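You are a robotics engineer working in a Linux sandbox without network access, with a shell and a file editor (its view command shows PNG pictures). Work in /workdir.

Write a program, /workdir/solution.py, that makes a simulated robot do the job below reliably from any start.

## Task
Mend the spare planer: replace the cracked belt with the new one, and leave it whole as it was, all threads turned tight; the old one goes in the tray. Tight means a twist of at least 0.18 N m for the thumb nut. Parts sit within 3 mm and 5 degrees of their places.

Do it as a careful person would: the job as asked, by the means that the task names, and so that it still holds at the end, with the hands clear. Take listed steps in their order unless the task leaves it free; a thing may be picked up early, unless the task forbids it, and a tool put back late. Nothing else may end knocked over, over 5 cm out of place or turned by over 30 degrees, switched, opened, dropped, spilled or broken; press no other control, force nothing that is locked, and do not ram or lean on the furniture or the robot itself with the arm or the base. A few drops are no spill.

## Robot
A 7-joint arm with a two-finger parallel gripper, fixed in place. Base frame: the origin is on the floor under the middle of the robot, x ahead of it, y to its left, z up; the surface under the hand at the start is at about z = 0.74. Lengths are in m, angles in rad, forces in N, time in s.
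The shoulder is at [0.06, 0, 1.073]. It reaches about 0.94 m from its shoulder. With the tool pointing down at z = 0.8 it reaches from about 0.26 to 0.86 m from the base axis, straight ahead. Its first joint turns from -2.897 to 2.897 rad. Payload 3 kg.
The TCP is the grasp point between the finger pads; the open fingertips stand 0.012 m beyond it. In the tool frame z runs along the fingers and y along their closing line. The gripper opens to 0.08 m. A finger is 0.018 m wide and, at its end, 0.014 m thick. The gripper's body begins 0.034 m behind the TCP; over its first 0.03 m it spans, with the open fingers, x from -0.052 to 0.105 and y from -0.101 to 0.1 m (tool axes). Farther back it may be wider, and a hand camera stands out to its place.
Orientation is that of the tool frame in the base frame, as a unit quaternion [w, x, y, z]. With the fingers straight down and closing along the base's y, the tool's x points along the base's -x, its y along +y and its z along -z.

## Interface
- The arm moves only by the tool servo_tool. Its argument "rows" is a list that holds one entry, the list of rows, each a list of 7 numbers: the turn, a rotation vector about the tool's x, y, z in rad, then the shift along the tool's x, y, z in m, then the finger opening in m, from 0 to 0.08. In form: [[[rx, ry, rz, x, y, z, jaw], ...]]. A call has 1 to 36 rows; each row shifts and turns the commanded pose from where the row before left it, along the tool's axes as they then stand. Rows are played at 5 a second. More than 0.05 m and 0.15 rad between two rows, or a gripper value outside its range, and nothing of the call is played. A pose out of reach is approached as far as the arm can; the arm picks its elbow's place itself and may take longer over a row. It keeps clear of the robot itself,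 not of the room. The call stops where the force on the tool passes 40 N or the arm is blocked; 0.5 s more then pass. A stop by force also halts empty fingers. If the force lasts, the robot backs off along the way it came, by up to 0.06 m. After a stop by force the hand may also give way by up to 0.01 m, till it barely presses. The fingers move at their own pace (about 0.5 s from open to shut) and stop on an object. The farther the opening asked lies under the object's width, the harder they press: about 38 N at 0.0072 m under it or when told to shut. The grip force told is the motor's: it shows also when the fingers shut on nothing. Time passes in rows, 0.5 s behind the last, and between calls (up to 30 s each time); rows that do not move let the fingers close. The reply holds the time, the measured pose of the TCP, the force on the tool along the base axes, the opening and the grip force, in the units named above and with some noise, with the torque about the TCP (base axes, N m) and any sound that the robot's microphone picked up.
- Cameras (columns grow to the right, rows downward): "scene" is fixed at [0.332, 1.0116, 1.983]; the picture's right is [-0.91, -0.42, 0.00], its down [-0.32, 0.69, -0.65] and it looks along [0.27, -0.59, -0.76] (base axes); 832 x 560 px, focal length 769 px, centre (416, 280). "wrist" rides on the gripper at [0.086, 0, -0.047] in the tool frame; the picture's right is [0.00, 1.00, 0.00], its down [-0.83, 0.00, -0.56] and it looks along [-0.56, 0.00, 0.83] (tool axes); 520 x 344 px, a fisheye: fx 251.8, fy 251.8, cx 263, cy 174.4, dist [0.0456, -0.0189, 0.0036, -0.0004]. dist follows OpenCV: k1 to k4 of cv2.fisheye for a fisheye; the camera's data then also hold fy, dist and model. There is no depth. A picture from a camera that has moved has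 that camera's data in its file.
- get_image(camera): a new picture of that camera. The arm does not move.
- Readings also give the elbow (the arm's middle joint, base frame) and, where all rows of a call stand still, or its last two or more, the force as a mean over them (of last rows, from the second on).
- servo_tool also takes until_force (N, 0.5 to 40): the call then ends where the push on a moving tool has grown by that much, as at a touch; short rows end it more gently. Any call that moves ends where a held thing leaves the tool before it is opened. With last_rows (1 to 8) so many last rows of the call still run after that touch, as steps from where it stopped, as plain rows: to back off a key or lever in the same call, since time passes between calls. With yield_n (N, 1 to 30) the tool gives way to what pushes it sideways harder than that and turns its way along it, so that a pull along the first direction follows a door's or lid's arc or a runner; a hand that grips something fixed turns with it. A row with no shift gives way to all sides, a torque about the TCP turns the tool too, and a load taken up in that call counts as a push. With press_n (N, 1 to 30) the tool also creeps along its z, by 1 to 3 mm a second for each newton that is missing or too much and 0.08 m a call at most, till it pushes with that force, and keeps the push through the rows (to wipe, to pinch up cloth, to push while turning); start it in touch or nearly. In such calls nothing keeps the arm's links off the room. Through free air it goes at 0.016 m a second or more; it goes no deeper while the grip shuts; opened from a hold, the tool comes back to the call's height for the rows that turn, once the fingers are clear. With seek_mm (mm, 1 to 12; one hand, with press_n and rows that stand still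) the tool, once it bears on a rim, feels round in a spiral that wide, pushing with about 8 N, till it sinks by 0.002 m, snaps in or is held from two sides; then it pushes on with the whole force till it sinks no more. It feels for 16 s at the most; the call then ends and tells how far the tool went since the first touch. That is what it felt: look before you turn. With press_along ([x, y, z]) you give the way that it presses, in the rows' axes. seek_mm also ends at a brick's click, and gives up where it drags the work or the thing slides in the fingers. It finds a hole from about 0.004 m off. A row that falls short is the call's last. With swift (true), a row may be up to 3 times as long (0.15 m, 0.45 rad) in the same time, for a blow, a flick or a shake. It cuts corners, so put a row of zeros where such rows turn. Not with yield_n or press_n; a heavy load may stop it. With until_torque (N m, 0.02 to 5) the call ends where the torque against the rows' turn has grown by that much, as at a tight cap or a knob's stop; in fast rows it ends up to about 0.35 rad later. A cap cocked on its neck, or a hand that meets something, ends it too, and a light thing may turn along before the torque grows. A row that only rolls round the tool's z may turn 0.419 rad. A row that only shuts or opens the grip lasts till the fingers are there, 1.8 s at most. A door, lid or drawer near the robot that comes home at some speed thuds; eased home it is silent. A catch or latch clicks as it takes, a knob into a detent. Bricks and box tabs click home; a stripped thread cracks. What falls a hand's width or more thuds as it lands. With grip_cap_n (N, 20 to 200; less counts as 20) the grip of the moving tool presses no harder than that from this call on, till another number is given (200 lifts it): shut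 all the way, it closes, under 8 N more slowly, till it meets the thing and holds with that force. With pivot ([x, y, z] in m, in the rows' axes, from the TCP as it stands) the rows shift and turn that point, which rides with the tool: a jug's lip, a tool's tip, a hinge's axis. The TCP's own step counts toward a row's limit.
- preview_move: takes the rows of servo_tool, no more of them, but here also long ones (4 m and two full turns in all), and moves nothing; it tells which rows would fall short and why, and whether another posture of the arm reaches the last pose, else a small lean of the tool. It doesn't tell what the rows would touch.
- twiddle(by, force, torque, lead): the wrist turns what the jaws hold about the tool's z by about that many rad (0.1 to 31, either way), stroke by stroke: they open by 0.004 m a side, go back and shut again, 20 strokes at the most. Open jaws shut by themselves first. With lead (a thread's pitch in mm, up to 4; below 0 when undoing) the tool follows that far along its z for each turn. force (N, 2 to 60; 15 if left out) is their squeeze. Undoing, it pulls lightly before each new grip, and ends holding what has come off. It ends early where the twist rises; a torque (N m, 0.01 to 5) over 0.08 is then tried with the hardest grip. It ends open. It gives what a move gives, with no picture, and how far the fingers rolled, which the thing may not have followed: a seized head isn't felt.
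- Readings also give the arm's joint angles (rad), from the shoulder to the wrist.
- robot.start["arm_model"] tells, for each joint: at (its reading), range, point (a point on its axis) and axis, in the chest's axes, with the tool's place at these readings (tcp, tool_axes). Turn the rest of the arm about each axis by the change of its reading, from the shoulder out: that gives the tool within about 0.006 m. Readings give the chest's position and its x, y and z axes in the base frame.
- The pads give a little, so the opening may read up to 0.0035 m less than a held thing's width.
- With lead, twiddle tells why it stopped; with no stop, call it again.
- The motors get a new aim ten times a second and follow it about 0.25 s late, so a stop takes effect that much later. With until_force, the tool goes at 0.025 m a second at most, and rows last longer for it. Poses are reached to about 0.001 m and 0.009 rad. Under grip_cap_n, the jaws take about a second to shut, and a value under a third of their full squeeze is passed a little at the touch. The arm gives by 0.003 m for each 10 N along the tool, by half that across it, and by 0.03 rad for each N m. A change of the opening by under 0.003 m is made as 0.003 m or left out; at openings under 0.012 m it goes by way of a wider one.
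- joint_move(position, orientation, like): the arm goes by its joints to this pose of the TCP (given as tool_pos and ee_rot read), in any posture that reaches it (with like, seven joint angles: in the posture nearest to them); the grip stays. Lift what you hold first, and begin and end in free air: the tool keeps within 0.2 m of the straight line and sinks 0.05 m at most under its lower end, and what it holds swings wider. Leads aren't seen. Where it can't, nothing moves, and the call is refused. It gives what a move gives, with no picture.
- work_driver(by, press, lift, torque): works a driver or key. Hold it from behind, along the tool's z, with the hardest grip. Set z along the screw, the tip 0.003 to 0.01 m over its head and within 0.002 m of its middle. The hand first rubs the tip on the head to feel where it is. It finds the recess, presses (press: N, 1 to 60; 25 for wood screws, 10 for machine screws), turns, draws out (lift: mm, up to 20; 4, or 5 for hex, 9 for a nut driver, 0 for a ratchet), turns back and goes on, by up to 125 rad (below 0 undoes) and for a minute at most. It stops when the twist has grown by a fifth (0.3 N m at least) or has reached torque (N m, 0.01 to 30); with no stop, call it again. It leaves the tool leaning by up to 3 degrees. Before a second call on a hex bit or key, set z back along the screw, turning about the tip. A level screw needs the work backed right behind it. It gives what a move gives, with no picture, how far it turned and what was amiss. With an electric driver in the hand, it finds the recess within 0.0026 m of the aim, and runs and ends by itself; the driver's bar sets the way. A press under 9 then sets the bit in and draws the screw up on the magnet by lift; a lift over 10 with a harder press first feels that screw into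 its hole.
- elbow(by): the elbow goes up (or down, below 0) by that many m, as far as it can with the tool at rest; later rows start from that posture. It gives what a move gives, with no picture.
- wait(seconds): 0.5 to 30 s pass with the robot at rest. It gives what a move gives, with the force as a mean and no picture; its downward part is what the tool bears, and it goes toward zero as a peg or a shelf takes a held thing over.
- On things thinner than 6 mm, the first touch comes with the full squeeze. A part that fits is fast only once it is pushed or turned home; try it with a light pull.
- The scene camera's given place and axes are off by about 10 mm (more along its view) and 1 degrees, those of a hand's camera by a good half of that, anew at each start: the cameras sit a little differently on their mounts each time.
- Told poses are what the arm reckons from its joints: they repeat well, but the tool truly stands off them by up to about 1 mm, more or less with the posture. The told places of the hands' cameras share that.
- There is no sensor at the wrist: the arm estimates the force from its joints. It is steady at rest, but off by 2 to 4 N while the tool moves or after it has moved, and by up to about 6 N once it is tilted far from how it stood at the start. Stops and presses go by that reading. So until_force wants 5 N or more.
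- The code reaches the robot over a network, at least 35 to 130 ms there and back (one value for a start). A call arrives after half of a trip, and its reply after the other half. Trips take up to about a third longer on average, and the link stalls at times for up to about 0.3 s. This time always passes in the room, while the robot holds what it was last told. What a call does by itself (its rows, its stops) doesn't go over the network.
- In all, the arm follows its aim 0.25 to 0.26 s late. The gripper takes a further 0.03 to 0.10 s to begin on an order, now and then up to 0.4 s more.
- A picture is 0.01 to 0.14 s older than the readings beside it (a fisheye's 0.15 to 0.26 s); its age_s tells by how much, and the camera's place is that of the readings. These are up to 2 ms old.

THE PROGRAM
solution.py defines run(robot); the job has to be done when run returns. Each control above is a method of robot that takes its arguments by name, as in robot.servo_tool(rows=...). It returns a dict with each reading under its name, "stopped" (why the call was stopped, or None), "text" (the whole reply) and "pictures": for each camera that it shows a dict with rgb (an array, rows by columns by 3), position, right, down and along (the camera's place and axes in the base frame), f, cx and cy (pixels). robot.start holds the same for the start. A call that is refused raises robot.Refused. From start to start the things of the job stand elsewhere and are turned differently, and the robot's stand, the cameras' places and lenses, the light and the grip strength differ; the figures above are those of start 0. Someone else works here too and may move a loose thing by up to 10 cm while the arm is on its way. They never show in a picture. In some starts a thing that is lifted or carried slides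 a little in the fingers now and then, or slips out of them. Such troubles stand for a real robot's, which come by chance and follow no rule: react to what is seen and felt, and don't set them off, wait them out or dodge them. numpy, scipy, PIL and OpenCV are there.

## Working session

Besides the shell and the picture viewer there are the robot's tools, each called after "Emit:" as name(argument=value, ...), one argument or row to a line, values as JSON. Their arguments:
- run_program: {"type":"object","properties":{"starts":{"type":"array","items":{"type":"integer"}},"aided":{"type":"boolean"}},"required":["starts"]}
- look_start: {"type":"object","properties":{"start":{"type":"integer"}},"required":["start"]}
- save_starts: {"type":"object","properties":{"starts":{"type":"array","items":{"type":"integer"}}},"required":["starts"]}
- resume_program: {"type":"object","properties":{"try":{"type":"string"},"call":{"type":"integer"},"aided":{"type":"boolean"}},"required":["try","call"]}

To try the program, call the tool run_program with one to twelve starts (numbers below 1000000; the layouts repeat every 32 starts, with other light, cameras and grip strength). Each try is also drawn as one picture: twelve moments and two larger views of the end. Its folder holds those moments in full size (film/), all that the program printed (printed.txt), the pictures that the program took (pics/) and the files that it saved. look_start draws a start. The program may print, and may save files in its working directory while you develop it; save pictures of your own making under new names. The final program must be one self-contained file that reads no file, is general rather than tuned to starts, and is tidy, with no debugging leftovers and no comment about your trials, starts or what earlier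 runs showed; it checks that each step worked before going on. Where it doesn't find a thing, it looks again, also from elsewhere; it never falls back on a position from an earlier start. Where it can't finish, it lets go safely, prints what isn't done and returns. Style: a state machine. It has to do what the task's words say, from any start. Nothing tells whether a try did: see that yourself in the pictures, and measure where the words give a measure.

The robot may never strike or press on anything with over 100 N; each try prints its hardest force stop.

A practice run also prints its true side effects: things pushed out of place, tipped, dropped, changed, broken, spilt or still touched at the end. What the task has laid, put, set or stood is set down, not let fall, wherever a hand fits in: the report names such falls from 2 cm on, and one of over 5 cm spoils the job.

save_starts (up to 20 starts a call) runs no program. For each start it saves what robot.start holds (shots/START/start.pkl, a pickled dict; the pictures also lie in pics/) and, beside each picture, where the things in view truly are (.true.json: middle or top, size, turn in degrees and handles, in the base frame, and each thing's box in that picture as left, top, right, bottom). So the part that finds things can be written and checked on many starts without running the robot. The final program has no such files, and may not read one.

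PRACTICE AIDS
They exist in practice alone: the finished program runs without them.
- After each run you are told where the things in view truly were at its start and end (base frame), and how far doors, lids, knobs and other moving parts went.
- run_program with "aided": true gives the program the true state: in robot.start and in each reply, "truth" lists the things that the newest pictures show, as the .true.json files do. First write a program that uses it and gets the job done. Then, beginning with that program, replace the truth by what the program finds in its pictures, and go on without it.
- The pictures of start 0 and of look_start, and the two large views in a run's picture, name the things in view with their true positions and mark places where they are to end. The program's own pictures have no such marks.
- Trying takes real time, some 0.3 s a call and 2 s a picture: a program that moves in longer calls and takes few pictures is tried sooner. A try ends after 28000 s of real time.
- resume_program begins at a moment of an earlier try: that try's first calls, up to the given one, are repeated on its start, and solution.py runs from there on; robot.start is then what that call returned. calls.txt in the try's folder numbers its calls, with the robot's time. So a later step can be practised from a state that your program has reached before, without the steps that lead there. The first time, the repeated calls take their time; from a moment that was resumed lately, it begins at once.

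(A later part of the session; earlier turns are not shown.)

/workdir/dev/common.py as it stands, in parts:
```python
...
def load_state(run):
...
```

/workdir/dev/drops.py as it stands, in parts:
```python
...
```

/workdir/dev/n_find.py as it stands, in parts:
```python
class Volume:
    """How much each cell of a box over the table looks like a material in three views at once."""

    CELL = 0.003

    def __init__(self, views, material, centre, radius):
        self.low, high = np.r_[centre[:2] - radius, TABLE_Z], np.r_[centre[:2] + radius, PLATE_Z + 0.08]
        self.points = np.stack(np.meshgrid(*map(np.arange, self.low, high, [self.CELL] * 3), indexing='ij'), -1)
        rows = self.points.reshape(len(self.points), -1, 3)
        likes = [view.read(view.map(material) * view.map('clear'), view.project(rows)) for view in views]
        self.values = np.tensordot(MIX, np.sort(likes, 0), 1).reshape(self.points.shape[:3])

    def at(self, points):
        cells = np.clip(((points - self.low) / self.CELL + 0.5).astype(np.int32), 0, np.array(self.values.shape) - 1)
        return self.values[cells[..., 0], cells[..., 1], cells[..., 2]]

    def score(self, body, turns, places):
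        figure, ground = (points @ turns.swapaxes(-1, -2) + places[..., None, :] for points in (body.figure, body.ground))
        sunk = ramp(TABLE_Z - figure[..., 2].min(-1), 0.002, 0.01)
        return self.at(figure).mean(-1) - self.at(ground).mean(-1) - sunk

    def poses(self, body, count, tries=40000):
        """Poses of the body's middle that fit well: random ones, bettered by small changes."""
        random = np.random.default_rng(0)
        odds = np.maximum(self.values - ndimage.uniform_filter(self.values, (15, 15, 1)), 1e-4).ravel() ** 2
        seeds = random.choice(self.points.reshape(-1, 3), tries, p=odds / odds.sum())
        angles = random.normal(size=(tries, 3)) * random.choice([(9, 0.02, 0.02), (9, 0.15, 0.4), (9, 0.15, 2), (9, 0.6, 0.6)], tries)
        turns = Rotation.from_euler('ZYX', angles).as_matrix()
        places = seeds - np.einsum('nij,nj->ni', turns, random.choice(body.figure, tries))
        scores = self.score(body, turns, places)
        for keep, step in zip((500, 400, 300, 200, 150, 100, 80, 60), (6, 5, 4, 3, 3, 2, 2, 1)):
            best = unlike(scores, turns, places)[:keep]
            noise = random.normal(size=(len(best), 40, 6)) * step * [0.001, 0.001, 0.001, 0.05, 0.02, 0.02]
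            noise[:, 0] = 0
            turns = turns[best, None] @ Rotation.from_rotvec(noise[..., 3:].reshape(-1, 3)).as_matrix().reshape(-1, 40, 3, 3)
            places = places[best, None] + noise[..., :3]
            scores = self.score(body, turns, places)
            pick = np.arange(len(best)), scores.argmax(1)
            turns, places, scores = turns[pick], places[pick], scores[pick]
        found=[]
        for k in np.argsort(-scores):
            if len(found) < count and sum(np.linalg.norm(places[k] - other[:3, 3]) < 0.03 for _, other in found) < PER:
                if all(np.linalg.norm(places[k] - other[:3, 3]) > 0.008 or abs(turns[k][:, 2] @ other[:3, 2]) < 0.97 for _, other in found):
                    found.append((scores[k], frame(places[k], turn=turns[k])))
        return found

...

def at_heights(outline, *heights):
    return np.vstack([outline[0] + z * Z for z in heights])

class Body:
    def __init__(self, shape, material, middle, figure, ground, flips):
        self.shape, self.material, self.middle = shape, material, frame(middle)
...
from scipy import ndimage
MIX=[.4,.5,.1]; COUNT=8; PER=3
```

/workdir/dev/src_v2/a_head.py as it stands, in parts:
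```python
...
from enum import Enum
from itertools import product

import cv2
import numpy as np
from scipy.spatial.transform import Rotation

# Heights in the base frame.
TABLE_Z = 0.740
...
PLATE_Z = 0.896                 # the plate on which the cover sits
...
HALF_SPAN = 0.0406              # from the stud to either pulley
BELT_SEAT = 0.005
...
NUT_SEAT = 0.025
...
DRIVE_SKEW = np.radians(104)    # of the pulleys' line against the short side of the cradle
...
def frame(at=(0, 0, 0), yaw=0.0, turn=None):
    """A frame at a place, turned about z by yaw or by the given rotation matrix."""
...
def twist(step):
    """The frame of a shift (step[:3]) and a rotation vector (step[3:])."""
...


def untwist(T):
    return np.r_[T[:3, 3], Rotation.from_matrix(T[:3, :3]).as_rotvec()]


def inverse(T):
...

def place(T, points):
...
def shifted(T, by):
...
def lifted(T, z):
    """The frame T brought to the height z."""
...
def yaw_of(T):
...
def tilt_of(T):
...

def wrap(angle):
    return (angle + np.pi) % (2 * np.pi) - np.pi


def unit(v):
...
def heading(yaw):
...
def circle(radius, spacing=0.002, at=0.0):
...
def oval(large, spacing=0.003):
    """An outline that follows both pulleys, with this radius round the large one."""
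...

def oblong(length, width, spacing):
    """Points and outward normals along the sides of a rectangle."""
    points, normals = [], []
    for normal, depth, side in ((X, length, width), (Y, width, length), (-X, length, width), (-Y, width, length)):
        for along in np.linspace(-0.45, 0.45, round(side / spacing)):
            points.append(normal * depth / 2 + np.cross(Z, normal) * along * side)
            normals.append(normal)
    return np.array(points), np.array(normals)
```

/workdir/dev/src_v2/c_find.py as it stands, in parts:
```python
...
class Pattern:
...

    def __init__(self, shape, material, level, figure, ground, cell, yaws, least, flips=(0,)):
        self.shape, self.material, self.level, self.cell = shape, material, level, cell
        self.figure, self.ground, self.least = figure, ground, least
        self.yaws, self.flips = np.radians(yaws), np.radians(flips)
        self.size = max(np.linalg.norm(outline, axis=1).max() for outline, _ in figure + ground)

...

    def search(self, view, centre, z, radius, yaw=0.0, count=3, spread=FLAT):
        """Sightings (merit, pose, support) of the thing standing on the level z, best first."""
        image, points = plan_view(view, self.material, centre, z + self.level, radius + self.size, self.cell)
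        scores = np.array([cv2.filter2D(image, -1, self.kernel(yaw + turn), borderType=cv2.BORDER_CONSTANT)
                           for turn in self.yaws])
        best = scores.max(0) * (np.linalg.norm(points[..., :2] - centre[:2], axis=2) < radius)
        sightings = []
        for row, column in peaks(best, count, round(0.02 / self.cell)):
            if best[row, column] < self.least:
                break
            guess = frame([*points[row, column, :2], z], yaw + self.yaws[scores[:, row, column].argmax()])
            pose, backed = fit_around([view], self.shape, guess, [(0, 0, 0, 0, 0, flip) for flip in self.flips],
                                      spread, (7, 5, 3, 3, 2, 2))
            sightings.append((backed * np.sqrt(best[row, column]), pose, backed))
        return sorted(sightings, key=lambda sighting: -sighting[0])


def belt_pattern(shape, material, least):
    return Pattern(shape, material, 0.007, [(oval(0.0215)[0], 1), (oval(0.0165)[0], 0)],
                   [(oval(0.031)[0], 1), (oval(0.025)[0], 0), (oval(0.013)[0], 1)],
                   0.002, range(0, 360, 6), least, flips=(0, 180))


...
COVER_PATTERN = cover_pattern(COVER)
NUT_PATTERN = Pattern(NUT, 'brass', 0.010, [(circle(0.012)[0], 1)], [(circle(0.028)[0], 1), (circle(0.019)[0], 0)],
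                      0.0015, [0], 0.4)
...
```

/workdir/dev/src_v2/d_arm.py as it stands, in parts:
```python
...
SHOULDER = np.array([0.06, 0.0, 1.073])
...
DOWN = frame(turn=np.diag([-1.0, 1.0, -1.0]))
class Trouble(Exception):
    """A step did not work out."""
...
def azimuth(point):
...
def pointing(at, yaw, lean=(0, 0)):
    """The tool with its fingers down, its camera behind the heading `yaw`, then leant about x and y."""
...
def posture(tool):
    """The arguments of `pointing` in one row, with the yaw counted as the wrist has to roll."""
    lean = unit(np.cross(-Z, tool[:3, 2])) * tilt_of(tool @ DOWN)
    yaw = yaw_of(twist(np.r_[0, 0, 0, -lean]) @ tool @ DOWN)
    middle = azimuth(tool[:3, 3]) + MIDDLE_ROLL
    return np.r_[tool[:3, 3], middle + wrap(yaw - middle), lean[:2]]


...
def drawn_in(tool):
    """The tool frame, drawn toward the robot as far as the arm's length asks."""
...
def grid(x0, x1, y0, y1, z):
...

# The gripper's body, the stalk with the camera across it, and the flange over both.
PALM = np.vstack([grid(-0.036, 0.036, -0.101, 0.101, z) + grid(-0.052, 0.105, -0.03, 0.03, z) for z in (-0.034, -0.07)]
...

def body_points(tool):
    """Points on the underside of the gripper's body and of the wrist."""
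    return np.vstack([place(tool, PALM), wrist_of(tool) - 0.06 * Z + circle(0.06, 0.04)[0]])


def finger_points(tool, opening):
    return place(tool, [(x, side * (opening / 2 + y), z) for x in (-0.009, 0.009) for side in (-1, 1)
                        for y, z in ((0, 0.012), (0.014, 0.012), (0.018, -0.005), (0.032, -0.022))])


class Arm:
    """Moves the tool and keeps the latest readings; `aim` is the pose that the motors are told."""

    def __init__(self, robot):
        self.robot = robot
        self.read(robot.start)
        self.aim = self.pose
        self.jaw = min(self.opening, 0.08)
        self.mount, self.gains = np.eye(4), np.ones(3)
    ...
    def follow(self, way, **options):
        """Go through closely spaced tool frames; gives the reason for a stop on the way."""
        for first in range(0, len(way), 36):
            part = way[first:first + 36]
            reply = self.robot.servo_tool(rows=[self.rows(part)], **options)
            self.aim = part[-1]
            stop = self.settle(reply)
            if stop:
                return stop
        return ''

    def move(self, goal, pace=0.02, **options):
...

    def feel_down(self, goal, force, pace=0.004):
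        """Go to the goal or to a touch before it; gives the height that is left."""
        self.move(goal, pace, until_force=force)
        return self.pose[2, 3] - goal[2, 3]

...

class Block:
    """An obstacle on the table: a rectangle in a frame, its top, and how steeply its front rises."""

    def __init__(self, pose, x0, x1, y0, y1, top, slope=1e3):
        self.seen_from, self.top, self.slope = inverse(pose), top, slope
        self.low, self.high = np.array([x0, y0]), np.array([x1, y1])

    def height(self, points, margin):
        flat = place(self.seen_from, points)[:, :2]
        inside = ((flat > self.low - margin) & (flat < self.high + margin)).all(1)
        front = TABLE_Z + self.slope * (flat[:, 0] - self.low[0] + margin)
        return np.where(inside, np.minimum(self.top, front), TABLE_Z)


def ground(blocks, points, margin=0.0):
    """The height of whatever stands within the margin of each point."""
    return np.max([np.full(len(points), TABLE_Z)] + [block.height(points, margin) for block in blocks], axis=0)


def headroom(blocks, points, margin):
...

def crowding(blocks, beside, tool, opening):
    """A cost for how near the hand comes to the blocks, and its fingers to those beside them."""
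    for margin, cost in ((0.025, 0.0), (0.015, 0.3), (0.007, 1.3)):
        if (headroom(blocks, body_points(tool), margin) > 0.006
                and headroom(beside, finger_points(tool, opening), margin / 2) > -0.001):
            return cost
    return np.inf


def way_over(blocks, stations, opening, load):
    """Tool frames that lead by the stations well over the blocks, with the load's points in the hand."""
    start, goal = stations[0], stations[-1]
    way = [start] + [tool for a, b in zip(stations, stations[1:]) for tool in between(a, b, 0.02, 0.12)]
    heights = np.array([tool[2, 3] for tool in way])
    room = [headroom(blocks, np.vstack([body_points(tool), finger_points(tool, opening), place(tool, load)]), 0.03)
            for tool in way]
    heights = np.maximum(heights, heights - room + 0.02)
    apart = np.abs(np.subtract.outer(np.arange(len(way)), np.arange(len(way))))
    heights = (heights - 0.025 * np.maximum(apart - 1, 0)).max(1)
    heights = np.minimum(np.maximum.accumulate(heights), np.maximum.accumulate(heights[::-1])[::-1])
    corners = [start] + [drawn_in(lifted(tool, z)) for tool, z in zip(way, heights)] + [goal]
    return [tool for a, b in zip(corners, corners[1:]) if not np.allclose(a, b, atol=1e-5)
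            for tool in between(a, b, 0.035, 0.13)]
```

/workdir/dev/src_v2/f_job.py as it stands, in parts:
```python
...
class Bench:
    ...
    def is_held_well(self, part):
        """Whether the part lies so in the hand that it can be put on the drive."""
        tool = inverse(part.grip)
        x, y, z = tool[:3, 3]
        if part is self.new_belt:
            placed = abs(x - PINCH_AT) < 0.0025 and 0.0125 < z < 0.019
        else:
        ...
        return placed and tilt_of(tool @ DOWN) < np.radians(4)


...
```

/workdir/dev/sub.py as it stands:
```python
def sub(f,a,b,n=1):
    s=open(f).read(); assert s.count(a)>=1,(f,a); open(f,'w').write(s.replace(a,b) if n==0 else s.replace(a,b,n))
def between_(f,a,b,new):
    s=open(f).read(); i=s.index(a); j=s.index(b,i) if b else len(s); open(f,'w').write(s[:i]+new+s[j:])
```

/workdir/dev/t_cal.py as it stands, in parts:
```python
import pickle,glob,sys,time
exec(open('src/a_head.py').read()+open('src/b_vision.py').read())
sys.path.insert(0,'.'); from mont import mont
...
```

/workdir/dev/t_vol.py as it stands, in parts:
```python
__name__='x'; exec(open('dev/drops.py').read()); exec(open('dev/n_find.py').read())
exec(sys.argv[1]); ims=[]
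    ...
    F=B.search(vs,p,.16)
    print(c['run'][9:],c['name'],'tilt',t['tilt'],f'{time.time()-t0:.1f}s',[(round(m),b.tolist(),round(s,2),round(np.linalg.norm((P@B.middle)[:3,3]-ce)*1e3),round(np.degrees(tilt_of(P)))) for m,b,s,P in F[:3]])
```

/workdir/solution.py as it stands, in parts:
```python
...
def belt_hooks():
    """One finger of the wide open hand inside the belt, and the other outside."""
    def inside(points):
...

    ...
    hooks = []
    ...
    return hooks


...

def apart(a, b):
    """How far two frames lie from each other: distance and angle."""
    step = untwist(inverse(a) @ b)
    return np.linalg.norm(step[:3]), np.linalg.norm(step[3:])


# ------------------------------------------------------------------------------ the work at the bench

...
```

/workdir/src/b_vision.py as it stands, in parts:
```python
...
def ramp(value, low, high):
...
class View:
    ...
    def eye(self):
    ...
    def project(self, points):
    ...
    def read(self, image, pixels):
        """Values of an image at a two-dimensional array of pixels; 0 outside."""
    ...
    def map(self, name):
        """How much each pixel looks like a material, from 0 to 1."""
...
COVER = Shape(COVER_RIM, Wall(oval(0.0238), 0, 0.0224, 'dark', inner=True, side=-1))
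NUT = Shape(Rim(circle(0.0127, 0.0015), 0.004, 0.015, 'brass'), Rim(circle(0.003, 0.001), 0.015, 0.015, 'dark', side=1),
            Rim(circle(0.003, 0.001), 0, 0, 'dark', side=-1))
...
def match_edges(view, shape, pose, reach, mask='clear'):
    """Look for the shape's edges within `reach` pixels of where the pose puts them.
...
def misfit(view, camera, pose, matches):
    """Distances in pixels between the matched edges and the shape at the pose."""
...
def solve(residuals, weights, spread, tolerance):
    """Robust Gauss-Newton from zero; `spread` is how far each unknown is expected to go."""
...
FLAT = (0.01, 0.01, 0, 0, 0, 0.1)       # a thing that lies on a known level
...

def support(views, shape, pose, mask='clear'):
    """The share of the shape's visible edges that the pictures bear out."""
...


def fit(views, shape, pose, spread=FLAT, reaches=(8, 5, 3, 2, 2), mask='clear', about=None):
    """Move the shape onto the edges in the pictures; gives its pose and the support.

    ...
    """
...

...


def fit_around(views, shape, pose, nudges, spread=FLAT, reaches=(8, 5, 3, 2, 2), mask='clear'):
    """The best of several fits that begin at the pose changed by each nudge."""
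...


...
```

View /workdir/v/a.png

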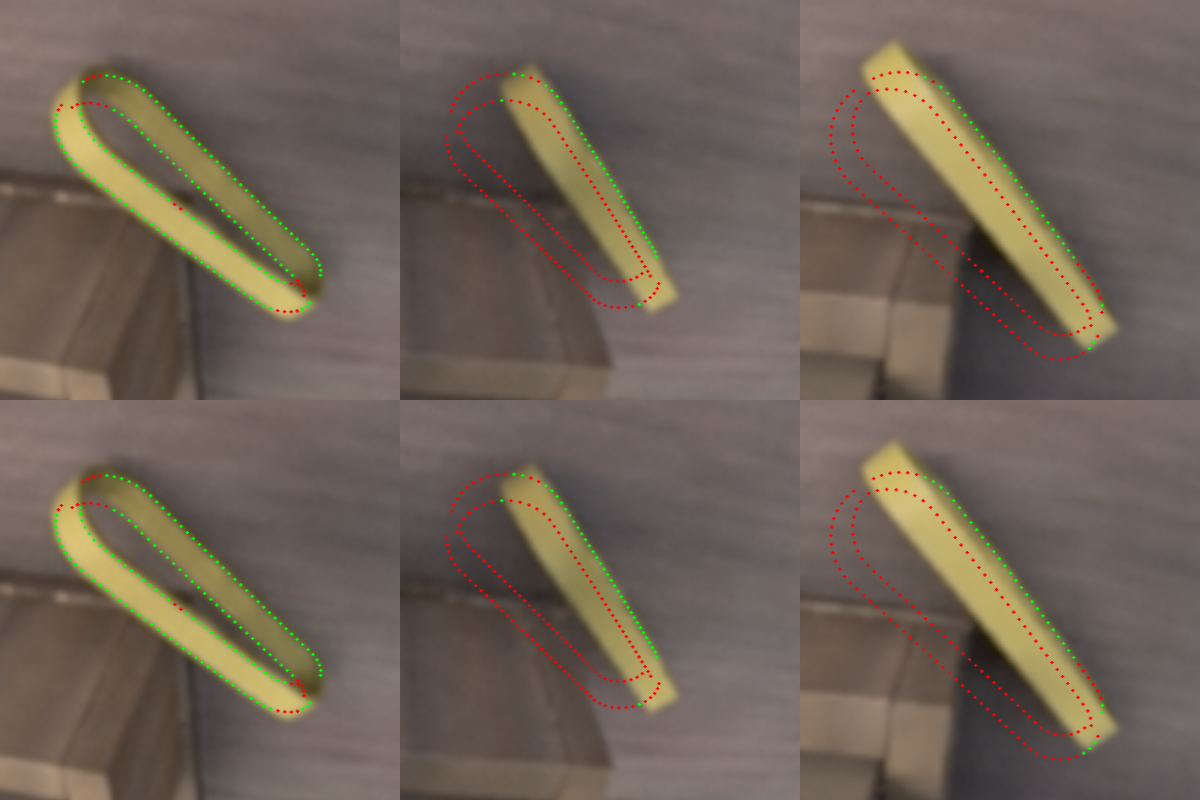

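```bash
cd /workdir && python3 - <<'E'
exec(open('dev/sub.py').read())
f='dev/n_find.py'
sub(f,'''        self.values = np.tensordot(MIX, np.sort(likes, 0), 1).reshape(self.points.shape[:3])
''','''        likes = np.sort(likes, 0).reshape(3, *self.points.shape[:3])
        self.values, self.least = np.tensordot(MIX, likes, 1), likes[0]
''')
sub(f,"def at(self, points):","def at(self, values, points):")
sub(f,"return self.values[cells","return values[cells")
sub(f,"self.at(figure).mean(-1) - self.at(ground).mean(-1)","self.at(self.values, figure).mean(-1) - self.at(self.least, ground).mean(-1)")
E
python3 dev/t_vol.py "pass" "belt,cracked belt,belt cover"
```

```text
10 belt tilt 0 1.1s [(197, [0.63, 0.95, 0.76], 0.55, 1, 0), (196, [0.62, 0.94, 0.77], 0.79, 1, 1), (195, [0.62, 0.94, 0.76], 0.99, 1, 0)]
11 belt tilt 90 0.9s [(175, [0.9, 0.79, 0.69], 0.52, 1, 90), (22, [0.48, 0.49, 0.37], 0.43, 3, 85), (15, [0.32, 0.47, 0.54], 0.41, 18, 80)]
13 belt tilt 48 1.0s [(215, [0.63, 0.97, 0.97], 0.93, 1, 48), (88, [0.36, 0.64, 0.78], 0.46, 12, 51), (-3, [0.4, 0.35, 0.44], 0.5, 20, 136)]
9 belt tilt 180 0.9s [(240, [0.97, 0.81, 0.81], 0.98, 1, 1), (239, [0.97, 0.81, 0.81], 0.84, 1, 1), (238, [0.97, 0.81, 0.8], 0.91, 1, 1)]
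10 belt cover tilt 0 1.2s [(137, [0.88, 0.98, 0.69], 0.75, 1, 2), (137, [0.89, 0.98, 0.68], 0.86, 1, 2), (134, [0.88, 0.98, 0.66], 0.78, 1, 2)]
11 belt cover tilt 0 1.1s [(161, [0.97, 0.99, 0.8], 0.95, 1, 1), (125, [0.84, 0.87, 0.7], 0.89, 1, 52), (123, [0.84, 0.87, 0.68], 0.86, 1, 52)]
13 belt cover tilt 0 1.2s [(143, [1.0, 0.88, 0.77], 0.97, 1, 3), (143, [1.0, 0.88, 0.77], 0.96, 1, 2), (142, [0.99, 0.87, 0.79], 0.89, 1, 5)]
14 belt cover tilt 28 1.1s [(133, [0.79, 0.89, 0.82], 0.95, 1, 28), (131, [0.79, 0.9, 0.78], 0.83, 1, 28), (131, [0.79, 0.88, 0.81], 0.98, 1, 28)]
15 belt cover tilt 0 1.2s [(156, [0.9, 0.89, 0.93], 0.86, 1, 1), (154, [0.88, 0.88, 0.93], 0.74, 1, 1), (84, [0.7, 0.47, 0.84], 0.77, 3, 45)]
16 belt cover tilt 180 1.2s [(187, [0.71, 0.7, 0.69], 0.92, 1, 179), (187, [0.72, 0.7, 0.68], 0.96, 1, 179), (109, [0.68, 0.89, 0.7], 0.91, 7, 26)]
7 belt cover tilt 0 1.3s [(139, [0.77, 0.88, 0.89], 0.91, 1, 1), (129, [0.8, 0.79, 0.85], 0.98, 1, 7), (120, [0.82, 0.79, 0.76], 0.98, 1, 5)]
8 belt cover tilt 0 1.2s [(147, [0.94, 0.7, 0.99], 1.0, 1, 1), (147, [0.94, 0.7, 0.99], 0.99, 1, 1), (147, [0.94, 0.7, 0.99], 1.0, 1, 1)]
9 belt cover tilt 180 1.3s [(176, [0.66, 0.7, 0.76], 0.73, 2, 179), (174, [0.65, 0.7, 0.76], 0.89, 2, 179), (62, [0.58, 0.52, 0.7], 0.77, 4, 60)]
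10 cracked belt tilt 180 1.0s [(229, [0.98, 0.97, 0.89], 0.27, 2, 0), (229, [0.98, 0.97, 0.89], 0.35, 2, 0), (-17, [0.11, 0.39, 0.27], 0.31, 150, 46)]
11 cracked belt tilt 29 1.1s [(-7, [0.46, 0.4, 0.28], 0.38, 8, 24), (-67, [0.05, 0.11, 0.1], 0.38, 233, 41), (-82, [0.02, 0.42, 0.02], 0.4, 253, 30)]
16 cracked belt tilt 180 1.0s [(205, [0.93, 0.91, 0.83], 0.35, 1, 0), (75, [0.84, 0.56, 0.39], 0.27, 17, 51), (41, [0.75, 0.44, 0.28], 0.23, 47, 55)]
9 cracked belt tilt 0 1.1s [(0, [0.47, 0.47, 0.27], 0.43, 179, 156), (-28, [0.35, 0.29, 0.38], 0.42, 257, 7), (-47, [0.13, 0.6, 0.11], 0.5, 229, 32)]
```

```bash
cd /workdir && python3 - <<'E'
exec(open('dev/sub.py').read())
f='dev/n_find.py'
sub(f,"np.tensordot(MIX, likes, 1), likes[0]","np.tensordot(MIX, likes, 1), np.tensordot(MIX2, likes, 1)")
sub(f,"MIX=[.4,.5,.1]; COUNT=8; PER=3","MIX=[.4,.5,.1]; MIX2=[.75,.25,0]; COUNT=16; PER=4")
f='dev/t_vol.py'
sub(f,"    print(c['run']","    ok=[k for k,(m,b,s,P) in enumerate(sorted(F,key=lambda f:-f[2])) if m>.9*F[0][0]]\n    print(ok,c['run']")
sub(f,"for m,b,s,P in F[:3]]","for m,b,s,P in F[:1]]")
E
for m in "pass" "MIX2=[.6,.4,0]" "MIX=[.6,.4,0]" "MIX=[.8,.2,0];MIX2=[.8,.2,0]"; do echo $m; python3 dev/t_vol.py "$m" "belt,cracked belt"; done
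```

```text
pass
[0, 1, 2, 5] 10 belt tilt 0 1.4s [(198, [0.63, 0.95, 0.77], 0.81, 1, 1)]
[2] 11 belt tilt 90 1.3s [(20, [0.48, 0.49, 0.36], 0.41, 3, 84)]
[0] 13 belt tilt 48 1.4s [(214, [0.63, 0.97, 0.97], 0.86, 1, 48)]
[0, 1, 2, 3] 9 belt tilt 180 1.4s [(241, [0.97, 0.81, 0.82], 0.75, 1, 179)]
[0, 6] 10 cracked belt tilt 180 1.3s [(229, [0.98, 0.97, 0.89], 0.34, 2, 0)]
[14] 11 cracked belt tilt 29 1.4s [(28, [0.39, 0.3, 0.6], 0.3, 4, 42)]
[0, 1, 3] 16 cracked belt tilt 180 1.2s [(206, [0.93, 0.91, 0.83], 0.26, 1, 0)]
[5] 9 cracked belt tilt 0 1.3s [(172, [0.98, 0.94, 0.83], 0.39, 1, 0)]
MIX2=[.6,.4,0]
[0, 1, 2, 3, 4, 6] 10 belt tilt 0 1.3s [(198, [0.63, 0.95, 0.77], 0.6, 1, 0)]
[3] 11 belt tilt 90 1.3s [(154, [0.81, 0.77, 0.67], 0.39, 3, 91)]
[0, 1, 2] 13 belt tilt 48 1.4s [(215, [0.63, 0.97, 0.97], 0.82, 1, 48)]
[0, 2, 4, 5] 9 belt tilt 180 1.3s [(240, [0.97, 0.81, 0.81], 0.61, 1, 1)]
[0] 10 cracked belt tilt 180 1.3s [(228, [0.98, 0.97, 0.89], 0.37, 2, 0)]
[4] 11 cracked belt tilt 29 1.2s [(37, [0.33, 0.57, 0.62], 0.32, 7, 43)]
[0, 1] 16 cracked belt tilt 180 1.1s [(206, [0.93, 0.91, 0.83], 0.25, 1, 0)]
[4] 9 cracked belt tilt 0 1.2s [(172, [0.98, 0.94, 0.83], 0.38, 1, 0)]
MIX=[.6,.4,0]
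[0, 1, 2] 10 belt tilt 0 1.2s [(198, [0.63, 0.95, 0.77], 0.6, 1, 179)]
[1] 11 belt tilt 90 1.3s [(167, [0.85, 0.79, 0.69], 0.4, 2, 90)]
[0, 2, 5] 13 belt tilt 48 1.3s [(214, [0.63, 0.97, 0.97], 0.59, 1, 48)]
[0, 1, 2] 9 belt tilt 180 1.2s [(242, [0.97, 0.81, 0.82], 0.59, 1, 1)]
[0] 10 cracked belt tilt 180 1.3s [(229, [0.98, 0.97, 0.9], 0.31, 2, 0)]
[0] 11 cracked belt tilt 29 1.2s [(104, [0.9, 0.74, 0.9], 0.28, 1, 28)]
[0] 16 cracked belt tilt 180 1.3s [(205, [0.93, 0.91, 0.83], 0.29, 1, 0)]
[12] 9 cracked belt tilt 0 1.2s [(172, [0.98, 0.94, 0.83], 0.31, 1, 0)]
MIX=[.8,.2,0];MIX2=[.8,.2,0]
[0, 1, 5] 10 belt tilt 0 1.3s [(196, [0.62, 0.94, 0.77], 0.97, 1, 0)]
[3] 11 belt tilt 90 1.3s [(174, [0.9, 0.79, 0.68], 0.39, 1, 90)]
[0, 1, 2, 3] 13 belt tilt 48 1.2s [(214, [0.63, 0.97, 0.97], 0.52, 1, 48)]
[0, 1, 4] 9 belt tilt 180 1.3s [(244, [0.97, 0.8, 0.85], 0.53, 1, 1)]
[0, 8] 10 cracked belt tilt 180 1.2s [(228, [0.98, 0.97, 0.9], 0.27, 2, 0)]
[1] 11 cracked belt tilt 29 1.3s [(100, [0.93, 0.73, 0.89], 0.25, 1, 27)]
[0] 16 cracked belt tilt 180 1.2s [(205, [0.93, 0.91, 0.83], 0.21, 1, 0)]
[11] 9 cracked belt tilt 0 1.2s [(172, [0.98, 0.94, 0.83], 0.29, 1, 0)]
```

```bash
cd /workdir
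grep -h -c "> locate" runs/022_*/log.txt runs/020_*/log.txt | tr '\n' ' '; python3 - <<'E'
exec(open('dev/common.py').read())
P=[]
for d in sorted(glob.glob('runs/02[012]_*')):
    run=d[5:]
    try:
        s=load_state(run); C=lifted(s['drive'],TABLE_Z)@frame(yaw=-DRIVE_SKEW)
        p=s['parts'][3][0]; print(run[9:],(place(inverse(C),p[:3,3])[:2]*1e3).round(), (place(inverse(C),s['tray'][:3,3])[:2]*1e3).round(), None if s['card'] is None else (place(inverse(C),s['card'][:3,3])[:2]*1e3).round(), round(np.degrees(wrap(yaw_of(C)-azimuth(C[:3,3])))),round(np.hypot(*(p[:2,3]-SHOULDER[:2])),2),end=' | ')
    except Exception as e: pass
E
```

```text
1 2 3 3 1 8 2 1 2 3 3 0 2 3 2 2 5 2 1 [ 58. 235.] [  25. -293.] [240. 373.] -3 0.79 | 2 [104. 257.] [  25. -292.] [200. 278.] -6 0.87 | 3 [ 82. 243.] [  31. -293.] [201. 370.] 6 0.79 | 4 [ 11. 195.] [  31. -293.] [248. 334.] 6 0.77 | 5 [  3. 236.] [  30. -293.] [221. 306.] 2 0.73 | 6 [ -8. 221.] [  19. -293.] [118. 364.] 2 0.75 | 10 [ 69. 217.] [  25. -293.] [211. 362.] 2 0.78 | 11 [-29. 316.] [  32. -292.] [228. 316.] 6 0.7 | 13 [-84. 291.] [  29. -292.] [183. 286.] 10 0.62 | 14 [ 52. 288.] [  30. -293.] [226. 284.] 1 0.78 | 15 [-65. 393.] [  32. -292.] [168. 405.] -3 0.75 | 16 [-41. 369.] [  25. -292.] [235. 328.] 2 0.77 | 17 [124. 227.] [  29. -294.] [245. 371.] 11 0.76 | 7 [-26. 342.] [  28. -292.] [174. 320.] 2 0.73 | 8 [ 79. 284.] [  30. -292.] [211. 407.] 2 0.76 | 9 [-44. 297.] [  25. -293.] [177. 405.] 5 0.75 | 15 [-66. 393.] [  31. -292.] [168. 406.] -3 0.75 | 17 [124. 227.] [  30. -294.] [244. 371.] 11 0.76 | 18 [-139.  117.] [  24. -292.] [259. 341.] -3 0.56 | 19 [ 25. 268.] [  31. -292.] [252. 352.] -11 0.81 | 20 [-18. 226.] [  25. -292.] [202. 322.] -2 0.76 | 22 [  9. 285.] [  24. -293.] [256. 376.] -2 0.81 | 23 [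 27. 399.] [  30. -292.] [200. 395.] 2 0.8 | 24 [  2. 257.] [  24. -292.] [173. 348.] 2 0.74 | 25 [  9. 242.] [  29. -292.] [166. 383.] 6 0.66 | 26 [ 78. 206.] [  31. -293.] [204. 390.] 2 0.8 | 27 [-19. 221.] [  25. -293.] [180. 338.] -6 0.74 | 
```

```bash
cd /workdir && grep -E "^(=|!|> locate)" runs/022_start15/log.txt runs/022_start23/log.txt runs/022_start26/log.txt | cut -c6-170 | grep -B1 -E "locate|!" | head -60
```

```text
022_start15/log.txt:=== survey (call 0, cpu 1)
022_start15/log.txt:> locate ('new belt', '[675.7 424.6 740.0 yaw -143.4 tilt 0.0]')
--
022_start23/log.txt:=== survey (call 0, cpu 1)
022_start23/log.txt:> locate ('new belt', '[768.1 381.6 740.0 yaw 35.8 tilt 0.0]')
--
022_start23/log.txt:=== take_new_belt (call 127, cpu 5)
022_start23/log.txt:> locate ('new belt', '[584.8 288.9 740.0 yaw 27.6 tilt 0.0]')
--
022_start26/log.txt:=== survey (call 0, cpu 1)
022_start26/log.txt:> locate ('new belt', '[482.6 678.2 740.0 yaw -42.0 tilt 0.0]')
--
022_start26/log.txt:=== take_new_belt (call 124, cpu 5)
022_start26/log.txt:> locate ('new belt', '[262.5 610.2 740.0 yaw 16.5 tilt 0.0]')
--
022_start26/log.txt:=== take_nut (call 193, cpu 7)
022_start26/log.txt:> locate ('thumb nut', '[515.7 334.8 740.0 yaw 0.0 tilt 0.0]')
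```

```bash
cd /workdir && python3 - <<'E'
exec(open('dev/sub.py').read())
f='src/a_head.py'
sub(f,"from itertools import product\n","from itertools import product\nfrom typing import NamedTuple\n")
sub(f,"import numpy as np\n","import numpy as np\nfrom scipy import ndimage\n")
sub(f,'''def untwist(T):''','''def turned(T, point, by):
    """The frame T, turned about a point by a rotation vector."""
    return twist(np.r_[point, by]) @ frame(-np.asarray(point)) @ T


def untwist(T):''')
sub(f,'''def oblong(''','''def at_heights(outline, *heights):
    return np.vstack([outline[0] + z * Z for z in heights])


def oblong(''')
sub(f,'''def wrap(angle):''','''def apart(a, b):
    """How far two frames lie from each other: distance and angle."""
    step = untwist(inverse(a) @ b)
    return np.linalg.norm(step[:3]), np.linalg.norm(step[3:])


def wrap(angle):''')

f='src/b_vision.py'
between_(f,'def support(','def fit(','''def tally(view, shape, pose, mask='clear'):
    """How many of the shape's visible edge points a picture bears out, and how many there are."""
    matches = match_edges(view, shape, pose, 2.5, mask)
    return (matches[:, 7] * (np.abs(misfit(view, view.camera, pose, matches)) < 1.2)).sum(), len(matches)


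def support(views, shape, pose, mask='clear'):
    """The share of the shape's visible edges that the pictures bear out."""
    hits, count = np.sum([tally(view, shape, pose, mask) for view in views], axis=0)
    return hits / max(count, 20 * len(views))


''')
between_(f,'def fit(','def fit_around(','''def align(views, shape, pose, spread, reaches, mask='clear', about=None):
    """Move the shape onto the edges in the pictures.

    The spread counts along the shape's own axes, or along those of the frame `about`.
    """
    def moved(step):
        return pose @ twist(step) if about is None else about @ twist(step) @ inverse(about) @ pose

    for reach in reaches:
        matches = [match_edges(view, shape, pose, reach, mask) for view in views]
        if sum(map(len, matches)) < 8:
            break
        step = solve(lambda x: np.concatenate([misfit(view, view.camera, moved(x), m)
                                               for view, m in zip(views, matches)]),
                     np.concatenate([m[:, 7] for m in matches]), spread, 0.5 * reach)
        pose = moved(step)
    return pose


def fit(views, shape, pose, spread=FLAT, reaches=(8, 5, 3, 2, 2), mask='clear', about=None):
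    """The aligned pose of a shape and the support for it."""
    pose = align(views, shape, pose, spread, reaches, mask, about)
    return pose, support(views, shape, pose, mask)


''')

f='src/c_find.py'
sub(f,"def __init__(self, shape, material, level, figure, ground, cell, yaws, least, flips=(0,)):","def __init__(self, shape, material, level, figure, ground, cell, yaws, least):")
sub(f,'''        self.figure, self.ground, self.least = figure, ground, least
        self.yaws, self.flips = np.radians(yaws), np.radians(flips)
''','''        self.figure, self.ground, self.yaws, self.least = figure, ground, np.radians(yaws), least
''')
sub(f,"yaw=0.0, count=3, spread=FLAT):","yaw=0.0, count=3):")
sub(f,'''            pose, backed = fit_around([view], self.shape, guess, [(0, 0, 0, 0, 0, flip) for flip in self.flips],
                                      spread, (7, 5, 3, 3, 2, 2))
''','''            pose, backed = fit([view], self.shape, guess, FLAT, (7, 5, 3, 3, 2, 2))
''')
between_(f,'def belt_pattern','NUT_PATTERN =','')
open(f,'a').write('''

class Volume:
    """How much each cell of the space over the table looks like a material in three views at once."""

    CELL = 0.003

    def __init__(self, views, material, centre, radius, blocks):
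        self.low, high = np.r_[centre[:2] - radius, TABLE_Z], np.r_[centre[:2] + radius, PLATE_Z + 0.08]
        self.points = np.stack(np.meshgrid(*map(np.arange, self.low, high, [self.CELL] * 3), indexing='ij'), -1)
        rows = self.points.reshape(len(self.points), -1, 3)
        likes = np.sort([view.read(view.map(material) * view.map('clear'), view.project(rows)) for view in views], 0)
        self.values = (0.7 * likes[0] + 0.3 * likes[1]).reshape(self.points.shape[:3])
        columns = self.points[:, :, 0].reshape(-1, 3)
        ceiling = (ground(blocks, columns, 0.05) + 0.06) * (np.linalg.norm((columns - centre)[:, :2], axis=1) < radius)
        self.likely = self.points[..., 2] < ceiling.reshape(*self.points.shape[:2], 1)

    def score(self, part, turns, places):
        """How well poses of a part's middle put its figure on the material and its surround off it."""
        means = []
        for points in (part.figure, part.surround):
            cells = ((points - part.middle) @ turns.swapaxes(-1, -2) + places[..., None, :] - self.low) / self.CELL
            inside = np.clip((cells + 0.5).astype(np.int32), 0, np.array(self.values.shape) - 1)
            means.append((self.values[tuple(np.moveaxis(inside, -1, 0))].mean(-1), cells[..., 2].min(-1)))
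        (figure, lowest), (surround, _) = means
        return figure - surround - ramp(-lowest, 0.7, 3)

    def guesses(self, part, count=16, tries=40000):
        """Poses of a part that fit well: random ones, bettered by ever smaller changes."""
        random = np.random.default_rng(0)
        stands_out = np.maximum(self.values - ndimage.uniform_filter(self.values, (15, 15, 1)), 1e-4) * self.likely
        odds = stands_out.ravel().astype(float) ** 2
        seeds = random.choice(self.points.reshape(-1, 3), tries, p=odds / odds.sum())
        ways_to_lie = random.choice([(9, 0.02, 0.02), (9, 0.15, 0.4), (9, 0.15, 2), (9, 0.6, 0.6)], tries)
        turns = Rotation.from_euler('ZYX', random.normal(size=(tries, 3)) * ways_to_lie).as_matrix()
        places = seeds - np.einsum('nij,nj->ni', turns, random.choice(part.figure, tries) - part.middle)
        scores = self.score(part, turns, places)
        for keep, step in zip((500, 400, 300, 200, 150, 100, 80, 60), (6, 5, 4, 3, 3, 2, 2, 1)):
            best = unlike(scores, turns, places)[:keep]
            noise = random.normal(size=(len(best), 40, 6)) * step * [0.001, 0.001, 0.001, 0.05, 0.02, 0.02]
            noise[:, 0] = 0
            spins = Rotation.from_rotvec(noise[..., 3:].reshape(-1, 3)).as_matrix().reshape(-1, 40, 3, 3)
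            turns, places = turns[best, None] @ spins, places[best, None] + noise[..., :3]
            scores = self.score(part, turns, places)
            pick = np.arange(len(best)), scores.argmax(1)
            turns, places, scores = turns[pick], places[pick], scores[pick]
        chosen = []
        for k in unlike(scores, turns, places):
            if scores[k] > 0.06 and (np.linalg.norm(places[chosen] - places[k], axis=1) < 0.03).sum() < 4:
                chosen.append(k)
        return [frame(places[k], turn=turns[k]) @ frame(-part.middle) for k in chosen[:count]]


def unlike(scores, turns, places):
    """Indices of the best pose in each cell of place and tilt, best first."""
    order = np.argsort(-scores)
    cells = np.c_[places / 0.02, 3 * turns[:, :, 2] * np.sign(turns[:, 2:, 2])].round()[order]
    return order[np.sort(np.unique(cells, axis=0, return_index=True)[1])]


def find_part(views, part, centre, radius, blocks):
    """The pose in which the views show a part, however it lies, and the support for it.

    The last three views are searched; all of them judge.
    """
    def judged(guess, step):
        middle = guess @ frame(part.middle)
        pose = align(views, part.shape, middle @ twist(step) @ frame(-part.middle), (0.01,) * 3 + (0.2,) * 3,
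                     (7, 5, 3, 2), about=middle)
        hits, counts = np.array([tally(view, part.shape, pose) for view in views]).T
        points = place(pose, part.points)
        gap = abs(points[:, 2].min() - ground(blocks, place(pose, [part.middle]))[0])
        afloat = ramp(gap, 0.0015, 0.004) * (gap < 0.008)
        shares = np.sort(hits / np.maximum(counts, 20))[len(views) // 3:]
        return hits.sum() - 0.4 * counts.sum() - 8 * len(views) * afloat, shares.mean(), pose

    def best(sightings):
        return max(sightings, key=lambda sighting: sighting[0], default=(0, 0.0, None))

    guesses = Volume(views[-3:], part.material, centre, radius, blocks).guesses(part)
    found = best(judged(guess, np.zeros(6)) for guess in guesses)
    if guesses:
        nudges = np.random.default_rng(0).normal(size=(12, 6)) * [0.004, 0.004, 0.004, 0.35, 0.12, 0.1]
        for steps in (part.look_alikes, nudges, part.look_alikes):
            found = best([found] + [judged(found[2], step) for step in steps])
    return found[2], found[1]
''')

f='src/d_arm.py'
between_(f,"# The gripper's body, the stalk","def body_points",'''# The gripper's body with its ends, the bracket with the camera across it, and the flange over both.
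PALM = np.vstack([grid(-0.031, 0.031, -0.06, 0.06, -0.034), grid(-0.017, 0.017, -0.101, 0.101, -0.04),
                  grid(-0.031, 0.031, -0.101, 0.101, -0.07), grid(-0.053, -0.04, -0.016, 0.016, -0.045),
                  grid(0.04, 0.085, -0.03, 0.03, -0.04), grid(0.09, 0.103, -0.02, 0.02, -0.054),
                  grid(0.08, 0.111, -0.03, 0.03, -0.07), grid(-0.062, 0.062, -0.062, 0.062, -0.11)])


''')
between_(f,"def finger_points","class Arm",'''def finger_points(tool, opening):
    return place(tool, [(x, side * (opening / 2 + y), z) for x in (-0.009, 0, 0.009) for side in (-1, 1)
                        for y, z in ((0, 0.012), (0.007, 0.012), (0.014, 0.012), (0.018, -0.005), (0.032, -0.022))])


def lean_of(tool):
    return tilt_of(tool @ DOWN)


''')
sub(f,"lean = unit(np.cross(-Z, tool[:3, 2])) * tilt_of(tool @ DOWN)","lean = unit(np.cross(-Z, tool[:3, 2])) * lean_of(tool)")
sub(f,'''            part = way[first:first + 36]
''','''            part = way[first:first + 36]
            distance, angle = apart(self.aim, part[0])
            if distance > 0.049 or angle > 0.148:
                return 'it falls short'
''')
sub(f,'''    def feel_down(''','''    def draw_back(self, by, pace=0.01):
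        if self.move(drawn_in(self.aim @ frame(-by * Z)), pace):
            raise Trouble('the hand was held back')

    def feel_down(''')
between_(f,"class Block:","def ground(",'''class Block:
    """An obstacle on the table: a rectangle in a frame, grown by `radius`, and its top.

    Its front rises with the `slope`.  A `rough` one only bounds a thing that has hollows.
    """

    def __init__(self, pose, x0, x1, y0, y1, top, radius=0.0, slope=1e3, rough=False):
        self.seen_from, self.low, self.high = inverse(pose), np.array([x0, y0]), np.array([x1, y1])
        self.top, self.radius, self.slope, self.rough = top, radius, slope, rough

    def height(self, points, margin):
        flat, margin = place(self.seen_from, points)[:, :2], margin + self.radius
        inside = np.linalg.norm(flat - np.clip(flat, self.low, self.high), axis=1) <= margin
        front = TABLE_Z + self.slope * (flat[:, 0] - self.low[0] + margin)
        return np.where(inside, np.minimum(self.top, front), TABLE_Z)


''')
between_(f,"def crowding(","def way_over",'''def crowding(blocks, beside, tool, opening):
    """A cost for how near the hand comes to the blocks, and its fingers to those beside them."""
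    def cost(blocks, points, levels):
        return next((cost for margin, room, cost in levels if headroom(blocks, points, margin) > room), np.inf)

    return (cost(blocks, body_points(tool), ((0.025, 0.01, 0.0), (0.015, 0.008, 0.3), (0.008, 0.006, 1.3), (0.004, 0.003, 3.0)))
            + cost(beside, finger_points(tool, opening), ((0.01, -0.001, 0.0), (0.005, -0.001, 0.5), (0.0015, -0.001, 1.5))))


''')
E
cat > src/e_parts.py <<'E'


# ------------------------------------------------------------------------------ the parts

PITCHES = np.radians([0, -9, 9, -17, 17, -25, 25, -32, 32, 41, 49])     # over 0 the camera rises
ASKEW = np.radians(4)   # a part that lies more askew in the hand is not fitted so


class Grasp(NamedTuple):
    """A line across a part: the fingers come `opening` apart, go `bite` beyond it and shut to within `width`."""
    cost: float
    at: tuple
    across: np.ndarray
    opening: float
    width: tuple
    bite: float


class Hold(NamedTuple):
    """A way to come at a part as it lies: the tool's frame on the part, and the way `down` to it.

    Without a width it is a hook: the fingers do not shut but slide the part along the table.
    """
    cost: float
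    tool: np.ndarray
    opening: float
    width: tuple = None
    down: np.ndarray = -Z


def resting(pose, points, level):
    """The pose, raised or lowered until the lowest of the points lies at the level."""
    return shifted(pose, (level - points[:, 2].min()) * Z)


def pitched(at, yaw, pitch):
    return pointing(at, yaw) @ twist([0, 0, 0, 0, pitch, 0])


class Part:
    """A loose part and where it is known to be.  Each kind of part tells, in its own frame:

    how it looks: `shape`, `material`, points of its `figure` and of its `surround`, and the turns
    about its `middle` after which it looks nearly the same (`look_alikes`);
    how it is held: `grasps`, the most that the fingers may `squeeze`, and how it may `slide` in them;
    how it is fitted: its `seat` over the plate, and the `fall` over which it is felt down to it.
    """

    middle = np.array([-0.003, 0, 0.006])
    look_alikes = np.pi * np.eye(6)[3:]
    squeeze = 200
    slide = (0.01, 0, 0.01, 0, 0.15, 0.05)
    held_mask = 'clear'

    def __init__(self, name, fitted):
        self.name = name
        self.fitted = fitted    # it sits on the drive
        self.pose = None        # where it was last seen to lie
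        self.lost = False       # it may have left that place
        self.hold = None        # how it was taken
        self.grip = None        # its frame in the tool's, while it is held
        self.misses = []        # tool frames at which the hand has failed to take it

    @property
    def centre(self):
        return place(self.pose, self.middle)

    @property
    def lowest(self):
        return place(self.pose, self.points)[:, 2].min()

    @property
    def footprint(self):
        """A level frame under the part."""
        return frame([*self.pose[:2, 3], self.lowest], yaw_of(self.pose))

    def block(self):
        low, high = (bound(place(inverse(self.footprint) @ self.pose, self.points), axis=0) for bound in (np.min, np.max))
        return Block(self.footprint, low[0], high[0], low[1], high[1], self.lowest + high[2], rough=True)

    def put_at(self, pose, level):
        """Take the part to lie in the pose, or flat on the level if it nearly does."""
        up = np.copysign(1, pose[2, 2])
        flat = frame(place(pose, self.middle), yaw_of(pose)) @ frame(turn=np.diag([1, up, up])) @ frame(-self.middle)
        flat = resting(flat, place(flat, self.points), level)
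        self.pose = flat if np.abs(place(flat - pose, self.points)[:, 2]).max() < 0.003 else pose
        self.lost = False

    def holds(self):
        """The ways to take the part as it lies; those from which it is soonest set upright cost least."""
        holds, floor = [], self.lowest + 0.002
        for grasp, side in product(self.grasps, (1, -1)):
            across = side * self.pose[:3, :3] @ grasp.across
            if abs(across[2]) > 0.68:
                continue
            down = unit(across * across[2] - Z)
            axes = np.c_[np.cross(across, down), across, down]
            square = np.arctan2(*(-self.pose[:3, 2] @ axes)[::2])
            for pitch in [*PITCHES, square] if 0.02 < abs(square) < 0.7 else PITCHES:
                tips = 0.012 * np.cos(pitch) + 0.009 * abs(np.sin(pitch))
                tool = frame(place(self.pose, grasp.at) + (grasp.bite - tips) * down, turn=axes) @ twist(pitch * np.eye(6)[4])
                tool = shifted(tool, -np.clip(floor - finger_points(tool, grasp.opening)[:, 2].min(), 0, 0.004) * down)
                x, _, z = place(inverse(tool) @ self.pose, self.points).T
                if ((z > -0.031) | (np.abs(x - 0.028) > 0.086)).all():
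                    on_part = inverse(self.pose) @ tool
                    askew = lean_of(on_part)
                    cost = grasp.cost + 1.5 * (askew > ASKEW) + 3 * askew + lean_of(tool)
                    holds.append(Hold(cost, on_part, grasp.opening, grasp.width, down))
        return holds + (self.hooks() if self.lowest < TABLE_Z + 0.001 and abs(self.pose[2, 2]) > 0.999 else [])

    def hooks(self):
        return []

    def is_held_well(self):
        """Whether the part lies so in the hand that it can be put on the drive."""
        tool = inverse(self.grip)
        low, high = self.good_holds
        return bool((low < tool[:3:2, 3]).all() and (tool[:3:2, 3] < high).all() and lean_of(tool) < ASKEW)


class Belt(Part):
    """A belt is pinched by its wall, which leaves it round."""

    points = at_heights(oval(0.0206, 0.008), 0, 0.012)
    figure = at_heights(oval(0.019, 0.012), 0.003, 0.009)
    surround = np.vstack([at_heights(oval(radius, 0.016), 0.006) for radius in (0.028, 0.01)])
    look_alikes = Part.look_alikes[2:]
    seat, fall = BELT_SEAT, 0.02
    PINCH_AT = 0.018        # here the inner finger fits between the stud's boss and the small pulley
    good_holds = (PINCH_AT - 0.0025, 0.0125), (PINCH_AT + 0.0025, 0.019)

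    def __init__(self, name, fitted, shape, material):
        super().__init__(name, fitted)
        self.shape, self.material = shape, material
        taper = np.arcsin(0.003 / HALF_SPAN)
        self.grasps = []
        for side, x in product((-1, 1), (self.PINCH_AT, 0.03, 0.0, -0.018, -0.034)):
            wall = (x, side * (0.0161 - x * np.tan(taper)), 0.006)
            self.grasps += [Grasp(1.5 * (x != self.PINCH_AT), wall, heading(np.pi / 2 - side * taper), 0.014, (0.0007, 0.009), 0.0035),
                            Grasp(2.0 + 20 * abs(x), wall, Z, 0.035, (0.007, 0.016), 0.008)]

    def put_at(self, pose, level):
        """Both faces of a belt are alike: the upper one counts as its top."""
        super().put_at(pose if pose[2, 2] > 0 else pose @ twist([0, 0, 0.012, np.pi, 0, 0]), level)

    def hooks(self):
        """One finger of the wide open hand inside the belt, and the other outside."""
        def inside(points):
            along = np.clip(points[:, 0], -HALF_SPAN, HALF_SPAN)
            return 0.0146 - 0.003 * along / HALF_SPAN - np.hypot(points[:, 0] - along, points[:, 1])

        finger = np.array([(x, y, z) for x in (-0.009, 0.009) for y in (0.04, 0.054) for z in (0.004, 0.012)])
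        hooks = []
        for x, yaw, side, pitch in product((-0.038, -0.02, 0.0, 0.02), np.radians(range(0, 360, 15)), (-1, 1), PITCHES):
            near, far = finger * [1, side, 1], finger * [1, -side, 1]
            tool = pitched(x * X, yaw, pitch) @ frame(-near.mean(0))
            play = inside(place(tool, near)).min()
            if play > 0.002 and inside(place(tool, far)).max() < -0.008:
                hooks.append(Hold(0.6 + 2 * abs(pitch) + 0.001 / play, resting(tool, finger_points(tool, 0.08), 0.004), 0.08))
        return hooks


class Cover(Part):
    shape, material = COVER, 'black'
    middle = np.array([-0.003, 0, 0.0125])
    points = at_heights(oval(0.0265, 0.01), 0, 0.025)
    figure = at_heights(oval(0.022, 0.016), 0.003, 0.021)
    surround = at_heights(oval(0.033, 0.012), 0.012)
    squeeze = 22
    seat, fall = 0.0, 0.028
    good_holds = (-0.012, 0.017), (0.012, 0.031)
    grasps = ([Grasp(cost, (x, 0, 0.0125), Y, 0.068, (0.037, 0.056), 0.0055)
               for cost, x in ((0, -0.003), (0.6, 0.02), (0.6, -0.025), (0.7, 0.038), (0.7, -0.04))]
              + [Grasp(2.0, (x, y, 0.0125), Z, 0.045, (0.019, 0.029), 0.005) for x in (-0.03, 0.0, 0.03) for y in (-0.018, 0.018)])

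    def hooks(self):
        """The shut fingers bear on the cover's top, or stand in it where it lies upside down."""
        tips = 0.0225 if self.pose[2, 2] > 0 else 0.008
        tools = [pitched(x * X, yaw, pitch)
                 for x, yaw, pitch in product((-0.038, 0.0, 0.033), np.radians(range(0, 360, 15)), PITCHES)]
        return [Hold(15 + 2 * lean_of(tool) + 0.5 * (tool[0, 3] == 0),
                     inverse(self.pose) @ self.footprint @ resting(tool, finger_points(tool, 0.0), tips), 0.0) for tool in tools]


class Nut(Part):
    shape, material = NUT, 'brass'
    middle = np.array([0, 0, 0.0095])
    points = np.vstack([at_heights(circle(0.0127, 0.006), 0.004, 0.015), circle(0.006, 0.006)[0]])
    figure = at_heights(circle(0.0095, 0.008), 0.006, 0.013)
    surround = at_heights(circle(0.018, 0.01), 0.0095)
    look_alikes = [np.r_[0, 0, 0, tilt * heading(yaw)] for tilt, count in ((0.6, 6), (1.57, 8), (2.5, 6), (np.pi, 1))
                   for yaw in np.arange(count) * 2 * np.pi / count]
    slide, held_mask = (0, 0, 0.01, 0, 0.15, 0), 'lens'
    seat, fall = NUT_SEAT, 0.018
    good_holds = (-0.012, 0.013), (0.012, 0.02)
    grasps = ([Grasp(0, (0, 0, 0.0095), heading(yaw), 0.045, (0.02, 0.028), 0.0065) for yaw in np.radians(range(0, 180, 30))]
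              + [Grasp(3.0, (0, 0, 0.008), Z, 0.035, (0.008, 0.018), 0.0065)])

    def put_at(self, pose, level):
        """The nut is round: its x is taken to lie level."""
        axis = pose[:3, 2]
        across = unit(np.cross(Z, axis) + 1e-6 * X)
        super().put_at(frame(pose[:3, 3], turn=np.c_[across, np.cross(axis, across), axis]), level)
E
```

```text
(no output)
```

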